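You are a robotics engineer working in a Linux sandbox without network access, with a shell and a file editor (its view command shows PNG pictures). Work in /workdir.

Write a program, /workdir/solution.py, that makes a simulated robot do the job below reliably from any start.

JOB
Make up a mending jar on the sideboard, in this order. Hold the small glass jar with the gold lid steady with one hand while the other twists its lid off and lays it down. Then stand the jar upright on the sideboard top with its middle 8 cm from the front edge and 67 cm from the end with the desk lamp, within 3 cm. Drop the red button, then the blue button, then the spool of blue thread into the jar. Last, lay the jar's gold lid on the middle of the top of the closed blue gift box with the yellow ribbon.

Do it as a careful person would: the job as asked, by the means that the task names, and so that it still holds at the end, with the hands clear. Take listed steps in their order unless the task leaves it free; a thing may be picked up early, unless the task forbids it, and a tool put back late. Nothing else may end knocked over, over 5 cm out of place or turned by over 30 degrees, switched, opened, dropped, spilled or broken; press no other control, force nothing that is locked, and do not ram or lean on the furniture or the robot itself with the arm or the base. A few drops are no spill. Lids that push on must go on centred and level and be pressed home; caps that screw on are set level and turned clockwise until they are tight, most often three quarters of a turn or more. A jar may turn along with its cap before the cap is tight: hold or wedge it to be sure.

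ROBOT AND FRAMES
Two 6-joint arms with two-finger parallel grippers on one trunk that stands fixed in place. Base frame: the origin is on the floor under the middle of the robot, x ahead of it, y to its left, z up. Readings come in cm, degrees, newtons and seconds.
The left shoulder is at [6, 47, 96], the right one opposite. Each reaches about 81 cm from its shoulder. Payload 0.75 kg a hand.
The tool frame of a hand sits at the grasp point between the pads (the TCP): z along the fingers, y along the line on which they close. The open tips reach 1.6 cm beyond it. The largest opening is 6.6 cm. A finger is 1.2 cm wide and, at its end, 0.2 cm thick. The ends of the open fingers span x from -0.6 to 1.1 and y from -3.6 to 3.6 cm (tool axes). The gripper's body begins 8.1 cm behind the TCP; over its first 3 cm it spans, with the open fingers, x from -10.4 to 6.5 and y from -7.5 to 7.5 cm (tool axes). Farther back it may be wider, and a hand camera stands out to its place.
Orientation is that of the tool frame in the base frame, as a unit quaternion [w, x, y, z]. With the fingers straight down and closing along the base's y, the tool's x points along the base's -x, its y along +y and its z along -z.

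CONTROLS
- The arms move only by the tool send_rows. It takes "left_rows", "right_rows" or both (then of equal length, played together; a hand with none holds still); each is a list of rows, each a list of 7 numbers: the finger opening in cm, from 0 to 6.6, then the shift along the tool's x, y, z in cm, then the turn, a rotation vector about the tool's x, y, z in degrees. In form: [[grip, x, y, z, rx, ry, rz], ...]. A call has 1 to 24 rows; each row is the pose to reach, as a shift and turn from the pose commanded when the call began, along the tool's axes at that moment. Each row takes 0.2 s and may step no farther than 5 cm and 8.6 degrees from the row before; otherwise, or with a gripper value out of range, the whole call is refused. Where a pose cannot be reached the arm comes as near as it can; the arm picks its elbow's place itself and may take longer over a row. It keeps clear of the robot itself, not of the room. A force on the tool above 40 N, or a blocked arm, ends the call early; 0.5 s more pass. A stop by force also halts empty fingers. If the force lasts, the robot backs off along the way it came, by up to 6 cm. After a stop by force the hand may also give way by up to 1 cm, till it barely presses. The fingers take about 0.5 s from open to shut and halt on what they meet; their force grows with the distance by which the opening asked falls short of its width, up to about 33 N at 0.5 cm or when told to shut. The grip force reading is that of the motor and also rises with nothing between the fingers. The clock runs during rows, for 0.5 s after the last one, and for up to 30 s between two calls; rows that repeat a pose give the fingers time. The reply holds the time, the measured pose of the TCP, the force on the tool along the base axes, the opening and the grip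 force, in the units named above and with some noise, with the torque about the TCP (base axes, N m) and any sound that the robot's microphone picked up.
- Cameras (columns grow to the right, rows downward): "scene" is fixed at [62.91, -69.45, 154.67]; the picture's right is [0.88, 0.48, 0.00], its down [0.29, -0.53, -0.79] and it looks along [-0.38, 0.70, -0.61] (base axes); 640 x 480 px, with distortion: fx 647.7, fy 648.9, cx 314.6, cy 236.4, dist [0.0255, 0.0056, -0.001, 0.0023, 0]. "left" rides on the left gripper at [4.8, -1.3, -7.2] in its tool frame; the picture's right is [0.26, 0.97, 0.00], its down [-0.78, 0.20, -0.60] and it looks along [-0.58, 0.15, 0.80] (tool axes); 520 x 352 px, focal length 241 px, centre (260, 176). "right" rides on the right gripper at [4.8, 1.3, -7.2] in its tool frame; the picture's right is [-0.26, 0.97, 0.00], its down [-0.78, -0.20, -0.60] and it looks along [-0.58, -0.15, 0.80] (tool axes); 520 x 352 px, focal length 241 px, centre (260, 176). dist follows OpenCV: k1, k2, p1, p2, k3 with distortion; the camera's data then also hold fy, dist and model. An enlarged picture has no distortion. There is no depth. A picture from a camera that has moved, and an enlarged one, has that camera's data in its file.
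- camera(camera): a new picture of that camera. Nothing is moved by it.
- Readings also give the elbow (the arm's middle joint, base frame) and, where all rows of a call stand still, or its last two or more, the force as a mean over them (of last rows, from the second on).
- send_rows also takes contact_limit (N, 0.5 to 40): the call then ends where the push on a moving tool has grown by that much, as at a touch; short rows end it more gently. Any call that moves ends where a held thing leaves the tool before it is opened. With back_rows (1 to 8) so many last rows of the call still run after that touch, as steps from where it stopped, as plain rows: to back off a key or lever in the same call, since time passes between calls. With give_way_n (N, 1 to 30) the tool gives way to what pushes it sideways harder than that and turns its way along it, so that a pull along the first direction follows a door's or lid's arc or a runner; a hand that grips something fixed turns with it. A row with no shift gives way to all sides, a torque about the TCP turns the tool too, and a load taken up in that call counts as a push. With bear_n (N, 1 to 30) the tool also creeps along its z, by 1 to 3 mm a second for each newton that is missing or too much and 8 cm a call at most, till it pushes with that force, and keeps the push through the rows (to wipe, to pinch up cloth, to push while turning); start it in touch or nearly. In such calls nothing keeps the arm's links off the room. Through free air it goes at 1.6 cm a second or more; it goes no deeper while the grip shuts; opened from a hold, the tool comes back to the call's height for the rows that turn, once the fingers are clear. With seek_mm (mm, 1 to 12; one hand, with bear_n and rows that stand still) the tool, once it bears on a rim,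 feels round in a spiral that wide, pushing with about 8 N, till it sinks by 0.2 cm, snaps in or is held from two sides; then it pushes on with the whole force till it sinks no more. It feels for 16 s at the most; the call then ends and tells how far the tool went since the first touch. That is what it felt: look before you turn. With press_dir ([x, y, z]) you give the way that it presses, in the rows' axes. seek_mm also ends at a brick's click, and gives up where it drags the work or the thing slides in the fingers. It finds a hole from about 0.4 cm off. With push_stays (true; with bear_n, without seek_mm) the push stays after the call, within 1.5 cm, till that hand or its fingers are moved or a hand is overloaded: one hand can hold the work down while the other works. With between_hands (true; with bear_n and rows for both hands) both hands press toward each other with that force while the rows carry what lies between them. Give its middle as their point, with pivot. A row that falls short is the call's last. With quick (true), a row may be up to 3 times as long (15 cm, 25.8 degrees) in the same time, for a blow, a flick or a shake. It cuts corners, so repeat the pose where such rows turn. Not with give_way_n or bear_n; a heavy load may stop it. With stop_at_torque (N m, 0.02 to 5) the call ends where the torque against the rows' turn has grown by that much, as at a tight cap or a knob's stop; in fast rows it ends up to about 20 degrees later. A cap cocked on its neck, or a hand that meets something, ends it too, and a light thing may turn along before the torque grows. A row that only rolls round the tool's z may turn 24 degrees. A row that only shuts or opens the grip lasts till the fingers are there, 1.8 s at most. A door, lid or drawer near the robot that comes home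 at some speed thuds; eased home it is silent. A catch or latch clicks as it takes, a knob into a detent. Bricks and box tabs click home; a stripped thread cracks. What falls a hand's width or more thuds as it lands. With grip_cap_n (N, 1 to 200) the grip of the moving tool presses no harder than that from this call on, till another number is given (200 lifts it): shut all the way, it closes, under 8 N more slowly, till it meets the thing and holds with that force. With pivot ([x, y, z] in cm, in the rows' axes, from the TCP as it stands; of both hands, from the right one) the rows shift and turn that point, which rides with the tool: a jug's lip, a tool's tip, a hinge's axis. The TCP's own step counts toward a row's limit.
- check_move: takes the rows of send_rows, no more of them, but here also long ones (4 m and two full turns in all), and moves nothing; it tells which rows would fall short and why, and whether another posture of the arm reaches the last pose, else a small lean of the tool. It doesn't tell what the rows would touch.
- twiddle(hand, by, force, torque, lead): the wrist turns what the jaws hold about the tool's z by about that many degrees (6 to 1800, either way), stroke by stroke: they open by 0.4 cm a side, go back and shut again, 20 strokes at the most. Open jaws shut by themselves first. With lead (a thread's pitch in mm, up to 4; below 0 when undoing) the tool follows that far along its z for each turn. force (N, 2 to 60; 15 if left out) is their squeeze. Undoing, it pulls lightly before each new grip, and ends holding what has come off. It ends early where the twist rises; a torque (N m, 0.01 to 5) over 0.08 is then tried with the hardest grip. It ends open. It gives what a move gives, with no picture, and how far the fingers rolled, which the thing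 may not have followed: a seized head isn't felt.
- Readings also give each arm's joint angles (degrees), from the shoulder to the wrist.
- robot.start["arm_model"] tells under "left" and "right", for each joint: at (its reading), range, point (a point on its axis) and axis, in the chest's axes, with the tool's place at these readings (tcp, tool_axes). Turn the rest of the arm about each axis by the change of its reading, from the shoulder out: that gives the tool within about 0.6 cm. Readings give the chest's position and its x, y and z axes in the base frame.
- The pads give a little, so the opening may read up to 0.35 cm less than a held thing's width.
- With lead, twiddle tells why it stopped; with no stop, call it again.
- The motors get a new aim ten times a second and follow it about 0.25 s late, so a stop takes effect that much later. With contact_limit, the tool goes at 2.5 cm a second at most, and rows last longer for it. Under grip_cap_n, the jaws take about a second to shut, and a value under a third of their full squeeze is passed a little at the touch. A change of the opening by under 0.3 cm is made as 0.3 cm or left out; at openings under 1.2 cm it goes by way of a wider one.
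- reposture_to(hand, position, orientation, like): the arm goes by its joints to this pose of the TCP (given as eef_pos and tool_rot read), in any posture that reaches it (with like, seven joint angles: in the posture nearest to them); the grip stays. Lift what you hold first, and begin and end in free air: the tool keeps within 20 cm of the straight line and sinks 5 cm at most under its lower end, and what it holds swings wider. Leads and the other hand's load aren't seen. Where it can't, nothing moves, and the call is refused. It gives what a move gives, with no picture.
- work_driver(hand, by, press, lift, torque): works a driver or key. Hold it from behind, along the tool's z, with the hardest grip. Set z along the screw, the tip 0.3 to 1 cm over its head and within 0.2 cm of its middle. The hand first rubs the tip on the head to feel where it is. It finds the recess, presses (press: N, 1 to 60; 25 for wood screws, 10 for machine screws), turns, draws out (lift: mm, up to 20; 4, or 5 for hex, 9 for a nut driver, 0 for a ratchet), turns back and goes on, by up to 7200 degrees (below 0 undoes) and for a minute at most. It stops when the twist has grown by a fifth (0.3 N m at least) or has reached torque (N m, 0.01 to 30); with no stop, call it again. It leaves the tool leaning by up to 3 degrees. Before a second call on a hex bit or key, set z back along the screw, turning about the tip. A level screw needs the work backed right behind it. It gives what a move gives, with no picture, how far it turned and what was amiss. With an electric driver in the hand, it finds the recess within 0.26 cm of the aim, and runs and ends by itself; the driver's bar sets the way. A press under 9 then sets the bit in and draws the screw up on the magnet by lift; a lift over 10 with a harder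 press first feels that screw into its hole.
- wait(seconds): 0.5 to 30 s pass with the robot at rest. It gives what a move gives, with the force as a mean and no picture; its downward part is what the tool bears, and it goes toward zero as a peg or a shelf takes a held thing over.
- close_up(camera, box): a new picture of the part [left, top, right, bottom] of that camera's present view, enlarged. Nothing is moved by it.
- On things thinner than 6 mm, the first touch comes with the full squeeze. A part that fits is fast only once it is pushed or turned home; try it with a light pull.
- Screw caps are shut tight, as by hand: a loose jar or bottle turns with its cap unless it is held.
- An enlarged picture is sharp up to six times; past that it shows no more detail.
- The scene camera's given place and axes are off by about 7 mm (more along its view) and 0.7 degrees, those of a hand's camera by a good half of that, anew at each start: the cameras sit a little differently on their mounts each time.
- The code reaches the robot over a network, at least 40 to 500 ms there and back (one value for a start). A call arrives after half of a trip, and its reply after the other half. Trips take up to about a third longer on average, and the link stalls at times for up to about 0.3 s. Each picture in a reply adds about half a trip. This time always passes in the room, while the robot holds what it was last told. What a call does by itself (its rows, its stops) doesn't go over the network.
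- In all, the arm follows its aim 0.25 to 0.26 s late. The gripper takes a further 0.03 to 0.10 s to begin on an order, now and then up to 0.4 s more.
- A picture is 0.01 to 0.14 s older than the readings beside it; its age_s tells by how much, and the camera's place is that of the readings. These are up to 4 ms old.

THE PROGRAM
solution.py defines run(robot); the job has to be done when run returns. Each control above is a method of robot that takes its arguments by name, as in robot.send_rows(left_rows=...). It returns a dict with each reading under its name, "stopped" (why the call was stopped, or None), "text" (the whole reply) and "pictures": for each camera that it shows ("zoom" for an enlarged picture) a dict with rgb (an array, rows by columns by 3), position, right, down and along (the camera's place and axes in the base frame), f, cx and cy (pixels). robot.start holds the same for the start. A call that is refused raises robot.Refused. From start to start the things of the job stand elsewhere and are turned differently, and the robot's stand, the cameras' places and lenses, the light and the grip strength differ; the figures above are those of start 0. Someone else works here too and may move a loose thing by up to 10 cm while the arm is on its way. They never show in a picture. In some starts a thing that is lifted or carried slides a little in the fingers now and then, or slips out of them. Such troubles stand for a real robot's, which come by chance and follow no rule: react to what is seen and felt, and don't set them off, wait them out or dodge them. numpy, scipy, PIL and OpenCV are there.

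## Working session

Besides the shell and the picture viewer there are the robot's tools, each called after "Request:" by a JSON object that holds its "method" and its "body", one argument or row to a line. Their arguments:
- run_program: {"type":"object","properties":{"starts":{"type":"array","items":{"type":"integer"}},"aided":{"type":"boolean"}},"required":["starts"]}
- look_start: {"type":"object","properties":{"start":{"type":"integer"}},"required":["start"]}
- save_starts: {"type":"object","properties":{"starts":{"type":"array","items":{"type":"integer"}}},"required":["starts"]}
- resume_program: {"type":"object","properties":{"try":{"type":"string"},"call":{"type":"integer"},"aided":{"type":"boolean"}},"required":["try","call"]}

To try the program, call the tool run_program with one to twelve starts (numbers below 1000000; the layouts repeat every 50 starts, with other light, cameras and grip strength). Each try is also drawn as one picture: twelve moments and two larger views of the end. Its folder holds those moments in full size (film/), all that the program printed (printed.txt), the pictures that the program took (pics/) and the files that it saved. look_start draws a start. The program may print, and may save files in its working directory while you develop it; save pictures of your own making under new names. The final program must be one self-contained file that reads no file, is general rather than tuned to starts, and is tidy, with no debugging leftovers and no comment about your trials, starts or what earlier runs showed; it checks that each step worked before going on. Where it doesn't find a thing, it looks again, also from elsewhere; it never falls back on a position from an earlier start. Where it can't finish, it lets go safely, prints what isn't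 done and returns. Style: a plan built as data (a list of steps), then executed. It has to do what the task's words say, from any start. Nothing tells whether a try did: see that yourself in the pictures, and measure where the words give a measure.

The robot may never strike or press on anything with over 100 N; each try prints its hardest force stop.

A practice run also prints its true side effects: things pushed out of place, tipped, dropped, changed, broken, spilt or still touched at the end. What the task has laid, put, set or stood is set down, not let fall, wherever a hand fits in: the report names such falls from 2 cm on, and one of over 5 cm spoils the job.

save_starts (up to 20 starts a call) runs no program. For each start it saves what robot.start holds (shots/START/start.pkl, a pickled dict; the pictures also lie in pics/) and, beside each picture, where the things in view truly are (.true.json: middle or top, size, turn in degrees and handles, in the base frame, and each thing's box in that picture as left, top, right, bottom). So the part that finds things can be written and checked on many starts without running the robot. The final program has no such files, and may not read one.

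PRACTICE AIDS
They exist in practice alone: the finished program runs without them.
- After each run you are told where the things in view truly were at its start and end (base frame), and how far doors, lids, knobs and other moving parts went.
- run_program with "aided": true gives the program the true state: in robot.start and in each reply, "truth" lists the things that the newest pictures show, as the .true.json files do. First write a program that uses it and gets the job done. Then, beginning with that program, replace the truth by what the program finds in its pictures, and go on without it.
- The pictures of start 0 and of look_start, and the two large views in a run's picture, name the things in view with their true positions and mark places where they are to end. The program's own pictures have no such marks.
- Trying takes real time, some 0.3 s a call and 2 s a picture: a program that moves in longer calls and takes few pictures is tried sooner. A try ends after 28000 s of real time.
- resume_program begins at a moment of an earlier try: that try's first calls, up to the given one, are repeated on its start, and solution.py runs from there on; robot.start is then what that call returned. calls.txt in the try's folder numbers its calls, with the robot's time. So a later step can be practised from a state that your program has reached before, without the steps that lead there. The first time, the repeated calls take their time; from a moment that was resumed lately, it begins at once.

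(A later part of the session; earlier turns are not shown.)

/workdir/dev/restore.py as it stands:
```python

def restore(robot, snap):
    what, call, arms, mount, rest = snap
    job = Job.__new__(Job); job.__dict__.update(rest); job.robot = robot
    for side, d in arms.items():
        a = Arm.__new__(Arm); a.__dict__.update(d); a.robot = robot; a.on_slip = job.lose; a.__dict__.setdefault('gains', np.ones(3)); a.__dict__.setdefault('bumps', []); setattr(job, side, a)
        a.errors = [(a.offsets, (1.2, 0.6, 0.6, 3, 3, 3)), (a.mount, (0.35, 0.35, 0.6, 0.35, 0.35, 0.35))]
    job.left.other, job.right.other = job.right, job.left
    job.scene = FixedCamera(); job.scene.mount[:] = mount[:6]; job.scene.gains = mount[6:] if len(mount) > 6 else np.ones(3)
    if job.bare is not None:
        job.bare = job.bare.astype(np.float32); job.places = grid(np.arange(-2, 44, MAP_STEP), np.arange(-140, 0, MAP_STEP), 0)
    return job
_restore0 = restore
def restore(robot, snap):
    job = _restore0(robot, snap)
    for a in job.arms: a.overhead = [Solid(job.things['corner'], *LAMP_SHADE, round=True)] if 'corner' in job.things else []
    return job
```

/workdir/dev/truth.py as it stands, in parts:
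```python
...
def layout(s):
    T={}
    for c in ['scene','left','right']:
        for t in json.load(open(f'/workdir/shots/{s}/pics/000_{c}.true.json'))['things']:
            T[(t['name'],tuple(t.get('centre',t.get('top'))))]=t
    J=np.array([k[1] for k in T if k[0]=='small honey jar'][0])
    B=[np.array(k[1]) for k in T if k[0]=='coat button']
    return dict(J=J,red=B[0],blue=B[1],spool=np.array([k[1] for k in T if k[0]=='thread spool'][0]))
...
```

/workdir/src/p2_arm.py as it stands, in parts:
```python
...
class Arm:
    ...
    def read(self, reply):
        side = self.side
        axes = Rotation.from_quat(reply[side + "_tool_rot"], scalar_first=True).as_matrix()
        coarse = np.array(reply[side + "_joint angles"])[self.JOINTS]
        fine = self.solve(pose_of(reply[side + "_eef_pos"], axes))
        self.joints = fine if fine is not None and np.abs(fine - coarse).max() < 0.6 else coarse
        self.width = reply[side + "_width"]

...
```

```bash
cd /workdir && cat src/p7_hands.py
```

```text
# ---------------------------------------------------------------- keeping track of things

BUTTONS = ("red button", "blue button")
SMALL_THINGS = (*BUTTONS, "spool")
SURE, UNSURE = 0.5, 0.25  # shares of an outline that have to be found


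def upright(pose):
    return pose[2, 2] > 0.95


def rests(name):
    """The poses in which a thing can come to rest, each with the height of what it rests on."""
    radius, height = CYLINDERS.get(name, (np.inf, 0))
    poses = [(np.eye(4), TOP_Z + level) for level in (0, CASH_H, GIFT_H, BOW_H)]
    if height > radius:
        lying = pose_of((-SHAPES[name].middle[2], 0, radius), about_y(90))
        poses += [(pose_of(axes=about_z(yaw)) @ lying, level)
                  for yaw in range(0, 360, 15) for level in (TOP_Z, TOP_Z + GIFT_H)]
    return poses


def right_way_round(views, jar):
    """The pose of a lying closed jar, end for end if the dark gap under its lid is on the other side."""
    band = np.concatenate([ring(LID_R, COLLAR_Z + rise) for rise in (0.3, 0.45)])

    def light(pose):
        total = 0.0
        for view in views:
            camera = carry(inverse(pose), view.pose[:3, 3])
            facing = band[band[:, :2] @ camera[:2] > 0.6 * LID_R * norm(camera[:2])]
            total += sample(view.smooth[..., 0], view.project(carry(pose, facing))).mean()
        D('   light', round(total, 2))
        return total

    return min(jar, jar @ pose_of(2 * SHAPES["closed jar"].middle, about_y(180)), key=light)


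class Watch(Workplace):
    """Knowing where things are, and finding them again."""

    def holder(self, name):
        return next((arm for arm in self.arms if arm.holds == name), None)

    @property
    def free_arms(self):
        return [arm for arm in self.arms if not arm.holds]

    def where(self, name):
        """The pose of a thing, held or not; one that got lost is looked for first."""
        arm = self.holder(name)
        if arm:
            return arm.pose @ arm.held_at
        if name in self.astray:
            self.hunt(name)
        return self.things[name]

    def refit(self, views, name, pose):
        """A thing's pose fitted to its outline from a pose close by, and how well it fits."""
        rise = 0.4 if self.holder(name) else 0.2 * (pose[2, 3] > TOP_Z + BOW_H - 1)
        swing = 10 * (name == "gift box" or not upright(pose))
        return fit(views, SHAPES[name], pose, (0.6, 0.6, rise, 0, 0, swing), 0.7, self.hiders(name))

    def spot(self, view, name):
        """A thing's pose in a picture, at its known place or wherever it has been moved nearby."""
        known = self.where(name)
        pose, support = self.refit([view], name, known)
        if support < SURE and not self.holder(name):
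            place, score = search([view], SHAPES[name], known[:3, 3], 13, self.hiders(name), known[:3, :3])
            if score > 0.55:
                found = self.refit([view], name, pose_of(place, known[:3, :3]))
                pose, support = found if found[1] > support + 0.1 else (pose, support)
        return pose, support

    def observe(self, view, name):
        """The pose of a thing that has to show in this picture."""
        holder, (pose, support) = self.holder(name), self.spot(view, name)
        D('spot', name, pose[:3, 3], pose[:3, 3] - self.where(name)[:3, 3], round(support, 2), TRUTH(name))
        in_sight = sample(view.clear(), silhouette(view, SHAPES[name].parts, pose)[1]).mean()
        if support < UNSURE * np.clip(1.4 * in_sight, 0.5, 1):
            if not holder:
                self.lose(name, pose[:3, 3])
            raise Trouble(f"the {name} is not where it was")
        if not holder:
            self.things[name] = pose
        elif gap(pose, self.where(name))[0] > 1.2:
            holder.held_at = inverse(holder.pose) @ pose
        return pose

    def notice_moves(self, *views):
        """Take in which things these pictures, or the scene camera, show at new places; returns them."""
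        views, moves = (*views, self.look(self.scene)), []
        for name in [name for name in self.things if name in SHAPES and name != "cash box"]:
            pose, support = max((self.spot(view, name) for view in views), key=lambda each: each[1])
            if support > SURE and gap(pose, self.things[name])[0] > 1.3:
                D('MOVED', name, pose[:3, 3], self.things[name][:3, 3], TRUTH(name))
                self.things[name] = pose
                moves.append(name)
        return moves

    def check_grasp(self, view):
        """See how the held thing sits in the fingers; it may have slid or tipped."""
        arm, shape = view.owner, SHAPES[view.owner.holds]
        leeway = (0.5, 0.1, 0.4, 0, 8.0 * (shape.height > 1), 0)
        sinking = np.arange(0.7, 0.55 * shape.height, 0.7)[:, None] * view.tool[2, :3] * [-1, 0, -1]
        slides = [(0, 0, 0), (0.6, 0, 0), (-0.6, 0, 0), (0, 0, -0.5), *sinking]
        pose, support = fit([view], shape, view.tool @ arm.held_at, leeway, 0.2, frame=view.tool)
        for slid in slides:
            found = fit([view], shape, view.tool @ shifted(arm.held_at, slid), leeway, 0.7, frame=view.tool)
            pose, support = found if found[1] > support + 0.08 else (pose, support)
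            if support > SURE:
                break
        D('grasp', arm.holds, (inverse(view.tool) @ pose)[:3, 3] - arm.held_at[:3, 3], gap(pose, view.tool @ arm.held_at)[1].round(1), round(support, 2), pose[:3, 3], TRUTH(arm.holds))
        if support > UNSURE:
            arm.held_at = inverse(view.tool) @ pose

    def clings(self, view, name):
        """Whether a thing that was just let go shows at the fingers rather than where it was put."""
        shape, put, held = SHAPES[name], self.things[name], view.tool @ view.owner.held_at
        stayed, came = (fit([view], shape, guess, (0.6, 0.6, 0.4, 0, 0, 0), 0.8) for guess in (put, held))
        pose, support = came if came[1] > stayed[1] + 0.1 else stayed
        D('clings', name, round(stayed[1], 2), round(came[1], 2), gap(pose, put)[0].round(2), gap(pose, held)[0].round(2))
        return support > SURE and gap(pose, held)[0] < gap(pose, put)[0]

    def glances(self, place):
        """Pictures of a place from one side after another, by the free hands."""
        for arm in sorted(self.free_arms, key=lambda arm: norm(place - arm.shoulder)):
            arm.grip = OPEN
            if not arm.other.holds:
                self.park(arm.other)
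            for swing, lean, roll in ((0, 0, 0), (35, 20, 0), (-40, 10, 60)):
                with suppress(Trouble):
                    yield self.view_of(arm, place, arm.sign * swing, lean, arm.sign * roll, TOP_Z + 26)

    def hunt(self, name):
        """Find a thing that has fallen or been moved, whichever way up it is."""
        last = np.r_[self.astray[name][:2], TOP_Z]
        for arm in self.free_arms:
            self.park(arm)
        overview = self.look(self.scene)
        for aside in (0, -22, 22):
            place, views = last + (0, aside, 0), [overview]
            glances = self.glances(place)
            while more := list(islice(glances, 3)):
                views += more
                pose = self.recognise(views, name, place)
                if pose is not None:
                    self.things[name] = pose
                    del self.astray[name]
                    self.notice_moves(*views[1:])
                    box, support = self.refit(views, "gift box", self.things["gift box"])
                    if support > SURE:  # a fall may have jolted it
                        self.things["gift box"] = box
                    return
        raise Trouble(f"the {name} is nowhere to be seen")

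    def recognise(self, views, name, middle):
        """The pose of a thing at rest near a place, on the top or on another thing; None if none shows."""
        shape, hiders, solids = SHAPES[name], self.hiders(name), self.standing()
        if shape.colour == "goldish" and "gift box" in self.things:
            hiders.append(carry(self.things["gift box"], block(*BOW)))
        guesses = []
        for rest, level in rests(name):
            axes, foot = rest[:3, :3], rest[:3, 3]
            place, score = search(views, shape, np.r_[middle[:2], level] + foot, 24, hiders, axes)
            under = np.r_[(place + axes[:, 2] * shape.height / 2)[:2], level]
            if level == TOP_Z or abs(min(solid.distance(under) for solid in solids)) < 1:
                guesses.append((score, pose_of(place, axes)))

        def rated(pose):
            return [trace(view, shape, pose, 0.1, hiders).support(pose) for view in views], pose

        likely = sorted(guesses, key=lambda each: -each[0])[:6]
        supports, pose = max((rated(self.refit(views, name, guess)[0]) for _, guess in likely),
                             key=lambda each: sum(each[0]))
        D('  level', name, pose[:3, 3], pose[:3, 2], np.array(supports))
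        centre = pose_of(carry(pose, shape.middle))
        leaning = rated(fit(views, shape, pose, (1, 1, 1, 25, 25, 25), 1.0, hiders, centre)[0])
        D('  leaning', name, leaning[1][:3, 3], leaning[1][:3, 2], np.array(leaning[0]))
        if sum(leaning[0]) > sum(supports) + 0.3:
            supports, pose = leaning
        if name == "closed jar" and not upright(pose):
            pose = right_way_round(views, pose)
        D('recognise', name, pose[:3, 3], pose[:3, 2], np.array(supports), TRUTH(name))
        return pose if sum(supports) > 0.9 and max(supports) > SURE else None


# ---------------------------------------------------------------- handling things

@dataclass
class Grip:
    """How a thing is taken: between which heights over its foot, and how the hand may stand."""
    low: float
    high: float
    width: float
    openings: tuple
    leans: tuple = tuple(range(-56, 57, 4))

    def poses(self, thing, lean, step):
        """Tool poses all round a thing, `step` degrees apart, with the pads' middle on its axis."""
        axes = pointing(0, lean)
        pad = PAD @ axes.T
        lowest = pad[:, 2].min()
        x, y, _ = pad[pad[:, 2] < lowest + self.high - self.low].mean(0)
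        tool = pose_of((-x, -y, self.low - lowest), axes)
        return [spun(thing, heading) @ tool for heading in range(0, 360, step)]


PAD = np.array([(TIP_X + side * (TIP_HALF + 0.28 * depth), 0, TIP_Z - depth)
                for depth in np.linspace(0, 2.2, 23) for side in np.linspace(-1, 1, 9)])
BUTTON_GRIP = Grip(0.0, BUTTON_H, 2 * BUTTON_R, (4.4, 3.6))
GRIPS = {"red button": BUTTON_GRIP, "blue button": BUTTON_GRIP,
         "spool": Grip(2.9, SPOOL_H, 2 * SPOOL_R, (4.4, 3.6)),
         "lid": Grip(0.3, LID_H, 2 * LID_R, (OPEN, 6.0)),
         "jar": Grip(2.8, 4.2, 2 * JAR_R, (OPEN,)),
         "closed jar": Grip(2.8, 4.2, 2 * JAR_R, (OPEN,))}
STEADYING_GRIP = Grip(1.6, 4.2, 2 * JAR_R, (OPEN,), leans=(-85,))
ENOUGH_ROOM, TIGHT, LEAST_ROOM = 1.6, 0.4, 0.1
AWKWARD = 1.4  # a cost above which an easier way is looked for
FAR_LOOK, NEAR_LOOK = 7.0, 2.5


@dataclass
class Stance:
    """A pose of a hand at a thing, and the direction in which the hand comes and goes."""
    arm: Arm
    pose: np.ndarray
    openings: tuple  # of the fingers, open and on the thing
    room: float = 0.0
    cost: float = 0.0
    way_out: np.ndarray = None

    @property
    def merit(self):
        return min(self.room, ENOUGH_ROOM) - self.cost

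    def out(self, distance):
        return shifted(self.pose, distance * self.way_out)


def room_of(stance):
    return stance.room if stance else -np.inf


def stances_at(arm, options, openings, solids, near=None, least_room=LEAST_ROOM):
    """Those of the (pose, cost) options that the hand reaches and has room at."""
    tips = finger_slices(openings[0])[:, 0].reshape(-1, 3)
    options = [(pose, cost + arm.strain(pose, near)) for pose, cost in options]
    options = [(pose, cost) for pose, cost in options
               if cost < np.inf and carry(pose, tips)[:, 2].min() > TOP_Z - 0.3]
    rooms = clearance([pose for pose, _ in options], hand_points(arm, *openings), solids) if options else []
    return [Stance(arm, pose, openings, room, cost)
            for (pose, cost), room in zip(options, rooms) if room > least_room]


def best_stance(stances, solids):
    """The best of these stances, given its best way out; None if none has a free one."""
    best = None
    for stance in sorted(stances, key=lambda each: -each.merit)[:150]:
        if best and best.merit >= stance.merit:
            break
        points, back = hand_points(stance.arm, stance.openings[0]), -stance.pose[:3, 2]
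        ways = [(0, back), (0.05, UP), (0.02, back + UP), (0.15, back * [2.5, 2.5, 1])]
        sideways = back[2] < 0.3  # such a hand has another one over it when it lets go
        for cost, way in ways[:1] if sideways and stance.arm.holds else ways:
            option = replace(stance, way_out=way / norm(way), cost=stance.cost + cost)
            poses = [option.out(distance) for distance in (0.7, 1.5, 2.5, 4, 5.5, FAR_LOOK)]
            option.room = min(stance.room, clearance(poses, points, solids).min())
            if (option.room > LEAST_ROOM and (best is None or option.merit > best.merit)
                    and stance.arm.strain(poses[-1]) < np.inf):
                best = option
    return best


def levelled(arm, goal):
    """The tool pose that has the held thing upright at a goal, turned as it is now."""
    axes = (arm.pose @ arm.held_at)[:3, :3]
    return pose_of(goal[:3, 3], turn(np.degrees(np.cross(axes[:, 2], UP))) @ axes) @ inverse(arm.held_at)


class Hands(Watch):
    """Picking things up and putting them down. Goals are (pose of the thing, cost) pairs."""

    def obstacles(self, name):
        """What a hand at a thing has to keep clear of; idle hands are got out of the way."""
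        solids = self.standing(but=name)
        for arm in self.arms:
            if arm.holds not in (None, name):
                solids += hand_solids(arm) + load_solids(arm, arm.pose)
        return solids

    def plan_grasp(self, name, goals, arms, start=None, grip=None, foreseen=()):
        """The best stance from which to take a thing and bring it to one of the goals, or None."""
        start, grip = self.where(name) if start is None else start, grip or GRIPS[name]
        there, giver = [*self.obstacles(name), *foreseen], self.holder(name)
        here = there + (hand_solids(giver) if giver else [])
        stances = []
        for arm, lean in product(arms, grip.leans):
            options = [(pose, cost) for goal, cost in goals for pose in grip.poses(goal, lean, 20)]
            ends = stances_at(arm, options, grip.openings[-1:], there)
            if ends:
                end = max(ends, key=lambda each: each.merit)
                onward = ENOUGH_ROOM - end.merit + 0.004 * abs(lean)
                for narrower, opening in enumerate(grip.openings):
                    options = [(pose, onward + 0.2 * narrower) for pose in grip.poses(start, lean, 5)]
                    stances += stances_at(arm, options, (opening, grip.width), here, arm.posture(end.pose))
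        return best_stance(stances, here)

    def plan_release(self, arm, goals, opening):
        """The best stance that has the held thing at one of the goals, or None."""
        solids, tool = self.obstacles(arm.holds), inverse(arm.held_at)
        options = [(spun(goal, yaw) @ tool, cost) for goal, cost in goals for yaw in range(0, 360, 10)]
        return best_stance(stances_at(arm, options, (opening,), solids, arm.true_joints), solids)

    def free_spots(self, name, keep_off, spacing=1.0):
        """Goals on the bare top with room for a thing, away from a point, the best first."""
        places = self.places[::4, ::4].reshape(-1, 3)
        room = cv2.distanceTransform((self.bare > 0.5).astype(np.uint8), cv2.DIST_L2, 5) * MAP_STEP
        room = np.minimum(room[::4, ::4].ravel(), np.minimum(places[:, 0], TOP_DEPTH - places[:, 0]) - 1.5)
        places = carry(self.things["corner"], places)
        for solid in self.standing(but=name):
            room = np.minimum(room, solid.distance(places + 0.2 * UP))
        room = np.minimum(room, norm((places - keep_off)[:, :2]) - JAR_R - 2) - CYLINDERS[name][0]
        costs = 0.3 * np.maximum(3 - room, 0) + 0.02 * norm(places - self.where(name)[:3, 3])
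        free, spots = room > 0.8, []
        for k in np.argsort(costs):
            if free[k]:
                spots.append((pose_of(places[k]), costs[k]))
                free &= norm(places - places[k]) > spacing
        return spots

    def plan_touch(self, name, off_middle=0):
        """The best stance with the shut fingertips on top of a button, or None."""
        solids, top = self.obstacles(name), self.where(name)[:3, 3] + BUTTON_H * UP + off_middle
        tips, chance = finger_slices(0)[:, 0].reshape(-1, 3), np.random.default_rng(0)

        def onto_button(pose):
            corners = carry(pose, tips)
            lowest = corners[corners[:, 2] < corners[:, 2].min() + 0.1]
            return shifted(pose, top - lowest.mean(0))

        poses = [pose_of(top, pointing(*posture))
                 for posture in product(range(0, 360, 12), range(5, 60, 10), range(0, 360, 20))]
        for spread in (1, 0.6, 0.3, 0.3, 0):
            options = [(onto_button(pose), 0) for pose in poses]
            stances = [stance for arm in self.free_arms
                       for stance in stances_at(arm, options, (0,), solids, least_room=-3)]
            poses = [moved(stance.pose, spread * change * np.array([0.4, 0.4, 0, 7, 7, 7]))
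                     for stance in sorted(stances, key=lambda each: -each.merit)[:20]
                     for change in [0, *chance.normal(size=(24, 6))]]
        return best_stance(stances, solids)

    def can_drag(self, stance, name, shift):
        """Whether a button, and the hand on it, have room all along a shift."""
        solids, steps = self.obstacles(name), np.linspace(0.2, 1, 9)[:, None] * shift
        poses = [shifted(stance.pose, step) for step in steps]
        way = self.where(name)[:3, 3] + steps + BUTTON_H * UP
        return (all(stance.arm.strain(pose) < np.inf for pose in poses)
                and all(solid.distance(way).min() > BUTTON_R + 0.2 for solid in solids)
                and clearance(poses, hand_points(stance.arm, 0), solids).min() > min(stance.room, 1) - 0.2)

    def drag(self, stance, name, shift):
        """Slide a button over the top under the shut fingertips."""
        arm, seen = stance.arm, self.close_in(stance, name)
        arm.touch_down(stance.pose)
        arm.wipe(shift)
        self.things[name] = shifted(seen, (arm.pose - stance.pose)[:3, 3] * [1, 1, 0])
        self.let_go(arm, 0, stance.way_out)
        self.observe(self.look(arm), name)

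    def close_in(self, stance, name):
        """Bring the hand close to a thing, moving the stance to where its camera sees the thing."""
        arm, planned = stance.arm, self.where(name)
        if not arm.other.holds:
            self.park(arm.other)
        arm.grip = stance.openings[0]
        self.travel(arm, stance.out(FAR_LOOK))
        seen = planned
        for distance in (FAR_LOOK, NEAR_LOOK):
            arm.settle(stance.out(distance), within=0.12 * distance)
            view = self.look(arm)
            try:
                before, seen = seen, self.observe(view, name)
                if gap(seen, planned)[0] > 1.5:
                    raise Trouble(f"the {name} has been moved")
                if distance == FAR_LOOK and (moves := self.notice_moves(view)):
                    raise Trouble(f"the {moves[0]} has been moved")
            except Trouble:
                arm.move(stance.out(FAR_LOOK))
                raise
            stance.pose = seen @ inverse(before) @ stance.pose
        return seen

    def pick(self, stance, name):
        """Take a thing from where it stands, or from the other hand; returns the hand that has it."""
        if stance is None:
            raise Trouble(f"no hand can get at the {name}")
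        D('pick', name, stance and (stance.arm.side, stance.pose[:3, 3], np.degrees(np.arccos(-stance.pose[2, 2])).round(), stance.openings[0], round(stance.room, 1), round(stance.cost, 2), stance.way_out))
        arm, giver, seen = stance.arm, self.holder(name), self.close_in(stance, name)
        if name in BUTTONS:
            arm.touch_down(stance.pose)
        else:
            arm.settle(stance.pose, 0.7)
        held_at = inverse(arm.pose) @ seen
        held_at[1, 3] = 0
        width = arm.set_grip(0)
        D('width', width, arm.pose[:3, 3] - stance.pose[:3, 3])
        if not -0.6 < width - stance.openings[-1] < 0.3:
            self.let_go(arm, stance.openings[0], stance.way_out)
            raise Trouble(f"the fingers have missed the {name}")
        self.things.pop(name, None)
        arm.holds, arm.held_at, arm.held_width = name, held_at, width
        if giver:
            self.let_go(giver, OPEN, -giver.pose[:3, 2])
            self.park(giver)
        else:
            self.lift(arm, stance.pose)
        self.check_grasp(self.look(arm))
        return arm

    def let_go(self, arm, opening, way_out):
        """Open the fingers and draw the hand away, twisting it free of a thing that clings."""
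        name, arm.holds = arm.holds, None
        arm.set_grip(opening)
        start = arm.pose
        for twist in (12, 24, 24, 24):
            arm.move(shifted(start, 2 * way_out), 0.7)
            if name not in self.things or not self.clings(self.look(arm), name):
                break
            for angle in (0, twist, -twist, 0):
                arm.move(moved(start, (0, 0, 0, 0, 0, angle), self.things[name]), 0.7)
        arm.move(arm.drawn_in(shifted(start, FAR_LOOK * way_out), 58))

    def hover(self, arm, goals, opening, height):
        """Bring the held thing over the best of the goals; returns the stance and that goal's pose."""
        stance = self.plan_release(arm, goals, opening)
        D('release', arm.holds, stance and (stance.pose[:3, 3], round(stance.room, 1), round(stance.cost, 2), stance.way_out))
        if stance is None:
            raise Trouble(f"the {arm.side} hand cannot bring the {arm.holds} where it has to go")
        if not arm.other.holds:
            self.park(arm.other)
        self.travel(arm, shifted(stance.pose, height * UP))
        arm.settle(shifted(stance.pose, height * UP), within=0.4)
        return stance, stance.pose @ arm.held_at

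    def set_down(self, arm, goals):
        """Set the held thing down at the best of the goals."""
        name = arm.holds
        opening = min(GRIPS[name].width + 1.2, OPEN)
        stance, goal = self.hover(arm, goals, opening, 2.0)
        view = self.look(arm)
        self.check_grasp(view)
        if moves := self.notice_moves(view):
            raise Trouble(f"the {moves[0]} has been moved")
        arm.touch_down(levelled(arm, goal))
        self.things[name] = pose_of(np.r_[self.where(name)[:2, 3], goal[2, 3]])
        self.let_go(arm, opening, stance.way_out)
        self.observe(self.look(arm), name)
```

```bash
cd /workdir && cat src/p8_plan.py; cat dev/u11.py dev/mc.py
```

```text
# ---------------------------------------------------------------- the job

JAR_FROM_FRONT, JAR_FROM_END, JAR_TOLERANCE = 8.0, 67.0, 3.0
STROKE, THREAD_RISE = 290, 0.5  # one twist of the wrist, and how far the lid rises in it


class Job(Hands):
    """The steps of the job. Each may be begun again after a trouble."""

    lid_is_loose = False

    @property
    def jar_spot(self):
        return carry(self.things["corner"], (JAR_FROM_FRONT, -JAR_FROM_END, 0))

    @property
    def bow(self):
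        return shifted(self.where("gift box"), BOW_H * UP)

    def twisting_pose(self, jar):
        """The right hand's pose on the lid of a closed jar, at the start of a stroke."""
        tilt = turn(np.degrees(np.cross(UP, jar[:3, 2])))
        axes = tilt @ pointing(self.right.heading_to(jar[:3, 3]), 0, STROKE / 2)
        return pose_of(carry(jar, UP * (CLOSED_JAR_H - LID_H + 0.25 + TIP_Z)), axes)

    def stations(self):
        """Places low over the top at which the right hand can twist the lid, with their costs."""
        corner, options = self.things["corner"], []
        for depth in (6, 9, 12):
            for height in (11, 13, 15):
                for along in np.arange(0, 40, 2.0):
                    jar = corner @ pose_of((depth, -JAR_FROM_END - along, height))
                    if self.right.stretch(backed(self.twisting_pose(jar), 5)) < 56.5:
                        options.append((jar, 0.03 * along + 0.05 * height - 0.06 * depth))
                        break
        return options

    def survey(self):
        """Calibrate both arms and find the sideboard's corner and all that stands on the top."""
        views, middle = self.look_round()
        self.find_things(views, middle)
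        self.map_top(views)
        for name in list(self.astray):
            self.hunt(name)

    def stands_at(self, name, place, tolerance):
        """Whether a thing stands upright on its own at a place."""
        pose = self.where(name)
        return not self.holder(name) and upright(pose) and norm(pose[:3, 3] - place) < tolerance

    def over_jar(self, name, jar):
        """The goal from which a thing is let into a jar."""
        return [(shifted(jar, UP * (JAR_H + 1.6 - GRIPS[name].low)), 0)]

    def plan_ahead(self, name, goals, arms, start=None):
        """The best stance from which to take a thing while the jar stands on its spot, or None."""
        jar = [] if "jar" in name else solids_of("jar", pose_of(self.jar_spot))
        return self.plan_grasp(name, goals, arms, start, foreseen=jar)

    def free_small_things(self):
        """Move those of the small things that the jar would shut in once it stands on its spot."""
        for arm in self.arms:
            if arm.holds:
                self.put_aside(arm.holds)
        for name in SMALL_THINGS:
            goals = self.over_jar(name, pose_of(self.jar_spot))
            later = room_of(self.plan_ahead(name, goals, self.arms))
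            D('ahead', name, round(later, 2))
            if later < 1.5 * TIGHT and room_of(self.plan_grasp(name, goals, self.arms)) > later + TIGHT:
                self.relay(name, goals, self.arms, np.inf)

    def fetch(self, name, goals, arms=None):
        """Get a thing into a hand that can take it to a goal, by way of a handier spot if need be."""
        holder = self.holder(name)
        if holder in (arms or self.arms):
            if self.plan_release(holder, goals, GRIPS[name].openings[-1]):
                return holder
            self.put_aside(name)
        arms = arms or self.free_arms
        for moves_left in range(6, -1, -1):
            stance = self.plan_grasp(name, goals, arms)
            room, cost = room_of(stance), stance.cost if stance else np.inf
            if not moves_left or not (
                    name in BUTTONS and room < TIGHT and self.slide_clear(name, goals, room)
                    or name in self.things and cost > AWKWARD and self.relay(name, goals, arms, cost)):
                break
        return self.pick(stance, name)

    def handy_spots(self, name, goals, arms, spots):
        """Those of the spots from which one of these hands easily takes a thing to a goal."""
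        for spot in islice(spots, 15):
            onward = self.plan_ahead(name, goals, arms, spot)
            if room_of(onward) > 2 * TIGHT and onward.cost < AWKWARD:
                yield spot

    def slide_clear(self, name, goals, room):
        """Drag a button out of a place that leaves the open fingers only that much room."""
        stance, start = self.plan_touch(name), self.where(name)[:3, 3]
        D('touch plan', stance and (stance.arm.side, stance.pose[:3, 2], stance.room, stance.cost), room)
        if stance and stance.room > room + TIGHT:
            spots = sorted((spot for spot, _ in self.free_spots(name, self.jar_spot, 2)),
                           key=lambda spot: norm(spot[:3, 3] - start))[:60]
            spots = (spot for spot in spots if self.can_drag(stance, name, spot[:3, 3] - start))
            for spot in self.handy_spots(name, goals, self.free_arms, spots):
                shift = spot[:3, 3] - start
                behind = self.plan_touch(name, -0.4 * shift / norm(shift))  # the tips may slip
                self.drag(behind if behind and self.can_drag(behind, name, shift) else stance, name, shift)
                return True
        return False

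    def relay(self, name, goals, arms, direct_cost):
        """Move a thing to a spot from which one of these hands can take it to a goal."""
        start = self.where(name)[:3, 3]
        spots = [spot for spot, _ in self.free_spots(name, self.jar_spot, 3)
                 if any(arm.covers(spot[:3, 3]) for arm in arms)
                 and any(arm.covers(spot[:3, 3]) and arm.covers(start) for arm in self.free_arms)]
        spots.sort(key=lambda spot: max(norm(spot[:3, 3] - arm.shoulder) for arm in self.arms))
        for spot in self.handy_spots(name, goals, arms, spots):
            stance = self.plan_grasp(name, [(spot, 0)], self.free_arms)
            if stance and stance.cost < direct_cost - 0.3:
                self.set_down(self.pick(stance, name), [(spot, 0)])
                return True
        return False

    def jar_sits_well(self):
        """Whether the left hand has the closed jar by its body, squarely and clear of the lid."""
        hand = inverse(self.left.held_at)
        return self.left.holds == "closed jar" and hand[2, 3] < 3.5 and abs(hand[2, 2] + 0.1) < 0.22

    def hold_jar(self):
        """Take the closed jar from the side and hold it where the other hand gets at its lid."""
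        name, stations, left = "closed jar", self.stations(), self.left

        def steadying():
            return None if left.holds else self.plan_grasp(name, stations, [left], grip=STEADYING_GRIP)

        if not self.jar_sits_well():
            if self.right.holds:
                self.put_aside(name)
            if not (steadying() or self.stands_at(name, self.bow[:3, 3], 2.5)):
                self.set_down(self.fetch(name, [(self.bow, 0)], [left]), [(self.bow, 0)])
            if not steadying():
                self.hover(self.fetch(name, stations, [self.right]), stations, OPEN, 0)
            self.pick(steadying(), name)
        if self.jar_sits_well():
            self.hover(left, stations, OPEN, 0)
            self.check_grasp(self.look(left))
        if not self.jar_sits_well():
            raise Trouble("the jar has slid in the fingers")

    def twist_lid_off(self):
        left, right = self.left, self.right
        if self.holder("jar") or "jar" in self.things or "jar" in self.astray:
            return
        if not self.jar_sits_well():
            self.hold_jar()
        jar = self.where("closed jar")
        stance = Stance(right, self.twisting_pose(jar), (OPEN,), way_out=jar[:3, 2])
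        jar = self.close_in(stance, "closed jar")
        try:
            right.settle(stance.pose, 0.7)
            lid_at = inverse(right.pose) @ jar @ pose_of(UP * (CLOSED_JAR_H - LID_H))
            width = right.set_grip(0)
            if abs(width - 2 * LID_R) > 0.4:
                raise Trouble("the fingers have missed the lid")
            if not self.lid_is_loose:
                right.roll(-STROKE, THREAD_RISE)
            self.try_lid()
        except Trouble:
            self.let_go(right, OPEN, stance.way_out)
            raise
        left.holds = "jar"
        right.holds, right.held_at, right.held_width = "lid", lid_at, width
        right.settle(backed(right.pose, 2), within=0.5)
        self.check_grasp(self.look(right))

    def try_lid(self):
        """Pull lightly at the lid and feel whether the jar stays behind."""
        start, jar = self.right.pose, self.left.pose
        self.right.move(backed(start, 1.8), 0.3)
        D('apart', (self.right.pose - start)[2, 3], (self.left.pose - jar)[2, 3])
        self.lid_is_loose = (self.right.pose - start)[2, 3] - (self.left.pose - jar)[2, 3] > 0.8
        if not self.lid_is_loose:
            self.right.move(start, 0.5)
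            raise Trouble("the lid is still on")

    def spare_spots(self, name, arms):
        """Goals on the top within reach of one of these hands, clear of where the jar is to stand."""
        return [(spot, cost) for spot, cost in self.free_spots(name, self.jar_spot, 1.5)
                if any(arm.covers(spot[:3, 3]) for arm in arms)][:60]

    def put_aside(self, name):
        arm = self.holder(name) or self.fetch(name, self.spare_spots(name, self.free_arms)[:6])
        self.set_down(arm, self.spare_spots(name, [arm]))

    def lay_lid_down(self):
        left, right = self.left, self.right
        self.twist_lid_off()
        if right.holds:
            stance = self.plan_release(right, self.spare_spots("lid", [right]), OPEN)
            if left.holds and (stance is None or stance.room < 2 * TIGHT):
                right.move(right.drawn_in(shifted(right.pose, 3 * UP), 57.5))
                asides = [(pose_of(self.jar_spot + (0, 2, z)), 0.05 * z) for z in range(11, 24, 2)]
                self.hover(left, asides, OPEN, 0)
            self.put_aside("lid")
        self.where("lid")

    def stand_jar(self):
        spot = self.jar_spot
        if self.stands_at("jar", spot, JAR_TOLERANCE - 0.8):
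            return
        loose = [name for name in (*SMALL_THINGS, "lid") if name in self.things]
        for name in loose:
            if norm((self.things[name][:3, 3] - spot)[:2]) < JAR_R + CYLINDERS[name][0] + 0.3:
                self.put_aside(name)
        others = [solid for name in loose for solid in solids_of(name, self.things[name])]
        places = [spot, *(spot + ring(1.0, 0, 6))]
        rooms = [min([3.0] + [solid.distance(place) - JAR_R for solid in others]) for place in places]
        goals = [(pose_of(place), 0.4 * norm(place - spot) - 0.5 * room)
                 for place, room in zip(places, rooms) if room > 0.2]
        self.set_down(self.fetch("jar", goals, [self.right] if self.left.holds else None), goals)
        if not self.stands_at("jar", spot, JAR_TOLERANCE - 0.8):
            raise Trouble("the jar is not on its spot")

    def shows_in_jar(self, view, name):
        """Whether a picture shows a thing's colour where it would lie in the jar."""
        heights, least = ((3.5, 5.0), 0.06) if name == "spool" else ((0.7, 1.5), 0.015)  # it may be on edge
        points = np.concatenate([ring(radius, z) for radius in np.arange(0.3, 2.2, 0.3) for z in heights])
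        pixels = view.project(carry(self.observe(view, "jar"), points))
        share = sample(view.colours[SHAPES[name].marks[0][0]], pixels).mean()
        D('in jar', name, round(share, 3))
        return share > least

    def lies_in_jar(self, name, *views):
        """Whether a thing shows in the jar, in these pictures or in others taken from above."""
        views = chain(views, islice(self.glances(self.where("jar")[:3, 3]), 3))
        return any(self.shows_in_jar(view, name) for view in views)

    def drop_in_jar(self, name):
        if name not in self.astray or not self.lies_in_jar(name):
            arm = self.release_over_jar(name)
            if not self.lies_in_jar(name, self.look(arm)):
                raise Trouble(f"the {name} does not show in the jar")
        self.stand_jar()
        del self.astray[name]

    def release_over_jar(self, name):
        """Hold a thing in the jar's mouth, as low as the fingers go, and let it go."""
        grip, before = GRIPS[name], self.where("jar")
        goals = self.over_jar(name, before)
        arm = self.fetch(name, goals)
        stance, _ = self.hover(arm, goals, grip.openings[-1], grip.low)
        view = self.look(arm)
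        self.check_grasp(view)
        jar = self.observe(view, "jar")
        if gap(jar, before)[0] > 1.5:
            raise Trouble("the jar has been moved")
        target = levelled(arm, shifted(jar, UP * JAR_H))
        tips = carry(target, finger_slices(arm.width)[:, 0])[..., 2].min()
        arm.settle(shifted(target, 0.8 * UP), 0.7)
        arm.settle(shifted(target, UP * (jar[2, 3] + JAR_H + 0.4 - tips)), 0.7)
        self.lose(name, jar[:3, 3])
        self.let_go(arm, grip.openings[-1] + 0.4, stance.way_out)
        return arm

    def lay_lid_on_box(self):
        goal = self.bow
        if not self.stands_at("lid", goal[:3, 3], 1.2):
            self.set_down(self.fetch("lid", [(goal, 0)]), [(goal, 0)])
        if not self.stands_at("lid", goal[:3, 3], 1.2):
            raise Trouble("the lid is not on the middle of the box")

    def withdraw(self):
        """Draw the hands clear; what has been moved from its place meanwhile is put back."""
        self.stand_jar()
        self.lay_lid_on_box()
        for arm in self.arms:
            self.park(arm)
        if moves := self.notice_moves():
            raise Trouble(f"the {moves[0]} has been moved")

    def take_stock(self):
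        """After a trouble, see what the hands hold and how; a lid may have fallen back onto its jar."""
        for arm in self.arms:
            if arm.holds:
                view = self.look(arm)
                if arm.holds == "jar" and "lid" in self.astray:
                    top = carry(self.where("jar"), ring(1.5, CLOSED_JAR_H))
                    if sample(view.colours["gold or glare"], view.project(top)).mean() > 0.7:
                        arm.holds = "closed jar"
                        del self.astray["lid"]
                self.check_grasp(view)

    def give_up(self):
        """Set down what the hands still hold and draw them clear."""
        for arm in (self.right, self.left) * 2:
            with suppress(Trouble, self.robot.Refused):
                if arm.holds:
                    box = self.where("gift box")
                    beside_bow = [(box @ pose_of((x, y, GIFT_H)), 3) for x, y in product((-4, 4), repeat=2)]
                    self.set_down(arm, self.spare_spots(arm.holds, [arm]) + beside_bow)
            with suppress(Trouble, self.robot.Refused):
                if not arm.holds:
                    self.park(arm)


PLAN = [
    ("survey the sideboard", Job.survey, ()),
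    ("see that the small things can be got at", Job.free_small_things, ()),
    ("hold the jar steady", Job.hold_jar, ()),
    ("twist its lid off", Job.twist_lid_off, ()),
    ("lay the lid down", Job.lay_lid_down, ()),
    ("stand the jar on its spot", Job.stand_jar, ()),
    ("drop the red button into the jar", Job.drop_in_jar, ("red button",)),
    ("drop the blue button into the jar", Job.drop_in_jar, ("blue button",)),
    ("drop the spool into the jar", Job.drop_in_jar, ("spool",)),
    ("lay the lid on the gift box", Job.lay_lid_on_box, ()),
    ("draw the hands clear", Job.withdraw, ()),
]
ATTEMPTS = 7


def execute(job, plan):
    for done, (what, step, arguments) in enumerate(plan):
        for attempt in range(ATTEMPTS):
            try:
                D('==', what, SNAP(job, what))
                if attempt:
                    job.take_stock()
                step(job, *arguments)
                break
            except (Trouble, job.robot.Refused) as trouble:
                print(f"{what}: {trouble}")
                D('TROUBLE', trouble, len(job.robot.log))
        else:
            job.give_up()
            print("Not done:", "; ".join(what for what, _, _ in plan[done:]))
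            return


def run(robot):
    execute(Job(robot), PLAN)
import sys;A=sys.argv[1:];sys.argv=sys.argv[:1]
exec(open('/workdir/dev/mc.py').read())
for s in map(int,A):
    L=layout(s);trial(L['J'],[(L[n]-L['J'])[:2] for n in('red','blue','spool')],s)
# kinematic mock: python3 dev/mc.py first last  (random layouts)
exec(open('/workdir/dev/off.py').read())
import copy,io,contextlib
LINES=[]
def D(*a): LINES.append(a)
BASE=job_at('024_start70',42);BJ=BASE.things['gift box'][:3,3].copy()
SEEN=[layout(s) for s in STARTS]
def send(s,aims):
    s.aim=aims[-1];s.joints=s.aim-s.trail*s.STICTION-s.offsets;s.ncalls+=1;s.least=min([s.least]+[s.headroom(a-s.trail*s.STICTION) for a in aims])
    if not s.holds: s.width=s.grip
def set_grip(s,o):
    s.grip=o;s.width=s.next_width if o==0 and s.next_width else o;s.next_width=0;return s.width
Arm.send=send;Arm.set_grip=set_grip;Arm.touch_down=lambda s,t:s.settle(t);Arm.next_width=0;Arm.ncalls=0
class Mock(Job):
    def look(s,o): return None
    def observe(s,v,n): return s.where(n)
    def notice_moves(s,*v): return []
    def check_grasp(s,v): pass
    def shows_in_jar(s,v,n): return True
    def survey(s): pass
    def clings(s,v,n): return False
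    def close_in(s,st,n):
        r=Job.close_in(s,st,n);st.arm.next_width=st.openings[-1] if len(st.openings)>1 else 5.1*(st.openings[0]>0);return r
    def try_lid(s): s.right.move(backed(s.right.pose,1.8))
    def pick(s,st,n): s.notes.append(f'{n[:4]}:{st.arm.side[0]}{st.room:.1f}');return Job.pick(s,st,n)
    def drag(s,st,n,sh): s.notes.append(f'DRAG:{st.arm.side[0]}{st.room:.1f}');return Job.drag(s,st,n,sh)
def make(J,rel):
    job=copy.deepcopy(BASE);job.__class__=Mock;job.notes=[]
    class RB: Refused=KeyboardInterrupt;log=[]
    job.robot=RB
    for a in job.arms:
        a.offsets[:]=0;a.aim=a.joints.copy();a.trail=np.zeros(6)
    J=np.r_[J[:2],80.]
    job.things={'gift box':pose_of(J),'closed jar':pose_of(J+BOW_H*UP),'corner':pose_of(J+(-16.1,52.7,0)),'cash box':pose_of(J+(13.1,-26,0)),'till':pose_of(J+(3,-65,0))}
    for a in job.arms: a.overhead=[Solid(job.things['corner'],*LAMP_SHADE,round=True)];a.least=9
    for n,p in zip(SMALL_THINGS,rel): job.things[n]=pose_of(J+(*p[:2],0))
    P=carry(job.things['corner'],job.places)-J;b=np.ones(P.shape[:2],np.float32)
    for c in ((-9,-29),(-11,-33),(-9,-37),(-11,-41)): b[norm(P[...,:2]-c)<1.3]=0
    b[(P[...,0]>17)|(P[...,0]<-16)]=0;job.bare=b
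    return job
def draw_layout(seed):
    g=np.random.default_rng(seed)
    while True:
        L=SEEN[g.integers(len(SEEN))];J=L['J'];rel=[]
        for k,n in enumerate(('red','blue','spool')):
            M=SEEN[g.integers(len(SEEN))];p=(M[n]-M['J'])[:2]
            if p[0]>5: J=M['J']
            rel.append(p+g.normal(size=2)*1.5)
        box=lambda p,lo,hi:norm(np.maximum(np.maximum(np.array(lo)-p,p-hi),0))
        if all(norm(rel[i]-rel[j])>5 for i in range(3) for j in range(i)) and all(box(p,(-7,-7),(7,7))>2.5 and box(p,(4.8,-38),(21,-13.7))>2.9+(k==2) and (k<2 or box(p,(1,-26),(5,-26))>1.8) and norm(p-(-8,-14))>4.6 and p[0]>-15 and min(norm(p-c) for c in ((-9,-29),(-11,-33),(-9,-37)))>3 for k,p in enumerate(rel)): return J,rel
def trial(J,rel,tag=''):
    job=make(J,rel);t=time.time();out=io.StringIO();LINES.clear()
    global ATTEMPTS;ATTEMPTS=2
    with contextlib.redirect_stdout(out): execute(job,PLAN[1:])
    msg=list(dict.fromkeys(l for l in out.getvalue().split('\n') if l and not l.startswith('Not done')))
    print(tag,'FAIL' if 'Not done' in out.getvalue() else 'ok',J[:2].astype(int),np.round(rel,1).tolist(),' '.join(job.notes),f'H{job.left.least:.1f} {time.time()-t:.0f}s',*msg,flush=True)
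    return job
if __name__=='__main__' and len(sys.argv)>2:
    for seed in range(int(sys.argv[1]),int(sys.argv[2])): trial(*draw_layout(seed),seed)
```

```bash
cd /workdir && cat dev/u10.py; cat dev/off.py | head -40; cat dev/truth.py; ls runs | tail -30; python3 - <<'E'
exec(open('/workdir/dev/truth.py').read())
for s in (9,13,14,22,23):
    L=layout(s);print(s,L['J'],{n:(L[n]-L['J'])[:2].round(1).tolist() for n in ('red','blue','spool')})
E
```

```text
# least headroom (program's model) in runs, and the lamp's true displacement
exec(open('/workdir/dev/off.py').read())
R=[]
for d in sorted(sum((glob.glob(f'/workdir/runs/{p}*') for p in sys.argv[1:]),[])):
    if not os.path.exists(d+'/snaps.pkl'): continue
    sn=pickle.load(open(d+'/snaps.pkl','rb'))
    if len(sn)<3 or sn[0][1]: continue
    job=restore(None,sn[-1]);st,log=pickle.load(open(d+'/rec.pkl','rb'));a=job.left
    a.read(st);aim=a.forward(a.joints);best=(99,);lamp=[]
    for i,(n,kw,r) in enumerate(log):
        lamp+=[t['centre'][:2] for t in r.get('truth') or [] if t['name']=='desk lamp']
        if 'left_rows' in kw:
            rows=np.array(kw['left_rows'])[:,1:]
            for row in rows:
                j=a.solve(aim@nudge(row))
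                if j is not None: best=min(best,(round(a.headroom(j+a.offsets),1),i+1,j[:3].round().tolist()))
            aim=aim@nudge(rows[-1])
            if 'commanded pose is now' in r['text']: a.read(r);aim=a.forward(a.joints)
    R.append((*best,os.path.basename(d),round(norm(np.array(lamp)-lamp[0]).max(),1) if lamp else None))
for r in sorted(R)[:14]: print(*r)
# offline harness
import sys,pickle,glob,json,os,time
sys.path.insert(0,'/workdir/dev'); from mont import mont; from truth import *
for f in sorted(glob.glob('/workdir/src/p*.py')): exec(compile(open(f).read(),f,'exec'))
np.set_printoptions(precision=2,suppress=True,linewidth=200)
class Fake:
    def __init__(s,st): s.start=st
def start_of(s): return pickle.load(open(f'/workdir/shots/{s}/start.pkl','rb'))
def draw(view,outs=(),pts=(),k=1.):
    im=cv2.resize(view.rgb[...,::-1],None,fx=k,fy=k,interpolation=cv2.INTER_CUBIC).copy()
    for o in outs:
        for u in o.pixels: cv2.circle(im,tuple(int(v) for v in (u*k-.5)*16),12,(0,255,0),-1,cv2.LINE_AA,4)
    for U in pts:
        for u in np.clip(U,-1e3,3e3): cv2.circle(im,tuple(int(v) for v in (u*k-.5)*16),12,(255,0,255),-1,cv2.LINE_AA,4)
    return im
def D(*a): print(*a)
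def load(run):
    """views of a recorded run"""
    st,log=pickle.load(open(f'/workdir/runs/{run}/rec.pkl','rb'));rb=Fake(st)
    own={'left':Arm(rb,'left',None),'right':Arm(rb,'right',None),'scene':FixedCamera()}
    views=[View(st['pictures'][c],own[c]) for c in own]
    for v in views: v.call=0;v.truth=st.get('truth')
    for i,(n,kw,r) in enumerate(log):
        if 'left_eef_pos' in r: own['left'].read(r);own['right'].read(r)
        for k,p in (r.get('pictures') or {}).items():
            v=View(p,own[kw['camera']]);v.call=i+1;v.truth=r.get('truth');views.append(v)
    return own,views,log
def TRUTH(n): return ''

def SNAP(*a): return ''
exec(open('/workdir/dev/restore.py').read())
def job_at(run,call=None):
    snaps=pickle.load(open(f'/workdir/runs/{run}/snaps.pkl','rb'))
    return restore(None,snaps[-1] if call is None else [s for s in snaps if s[1]==call][0])
def views_of(run):
    """job (last snapshot) and all views of a run, calibrated; view.call = call number"""
    job=job_at(run);st,log=pickle.load(open(f'/workdir/runs/{run}/rec.pkl','rb'));own={'left':job.left,'right':job.right,'scene':job.scene};views=[]
    for i,(n,kw,r) in enumerate(log):
        if 'left_eef_pos' in r: job.left.read(r);job.right.read(r)
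        for k,p in (r.get('pictures') or {}).items():
import json,pickle,numpy as np
def layout(s):
    T={}
    for c in ['scene','left','right']:
        for t in json.load(open(f'/workdir/shots/{s}/pics/000_{c}.true.json'))['things']:
            T[(t['name'],tuple(t.get('centre',t.get('top'))))]=t
    J=np.array([k[1] for k in T if k[0]=='small honey jar'][0])
    B=[np.array(k[1]) for k in T if k[0]=='coat button']
    return dict(J=J,red=B[0],blue=B[1],spool=np.array([k[1] for k in T if k[0]=='thread spool'][0]))
STARTS=[s for s in range(30) if s!=18]
040_start171
040_start172
040_start173
040_start174
040_start175
040_start177
040_start178
041_start173
042_start173
043_start173
044_start200
044_start202
044_start209
044_start213
044_start214
044_start221
044_start223
044_start227
044_start228
045_start213
045_start221
046_start201
046_start205
046_start207
046_start208
046_start213
046_start216
046_start219
046_start221
046_start222
9 [40.  18.  95.5] {'red': [12.1, -9.1], 'blue': [-3.5, -32.4], 'spool': [0.3, -24.8]}
13 [40.   8.  95.5] {'red': [11.2, -4.1], 'blue': [-3.9, -21.2], 'spool': [-14.0, -21.6]}
14 [45.  13.  95.5] {'red': [10.0, -4.2], 'blue': [-13.3, -27.2], 'spool': [-9.0, -21.1]}
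22 [40.  18.  95.5] {'red': [12.0, -8.4], 'blue': [-4.7, -23.8], 'spool': [-13.6, -27.3]}
23 [45.  13.  95.5] {'red': [-10.5, -5.9], 'blue': [1.2, -20.1], 'spool': [-3.8, -25.5]}
```

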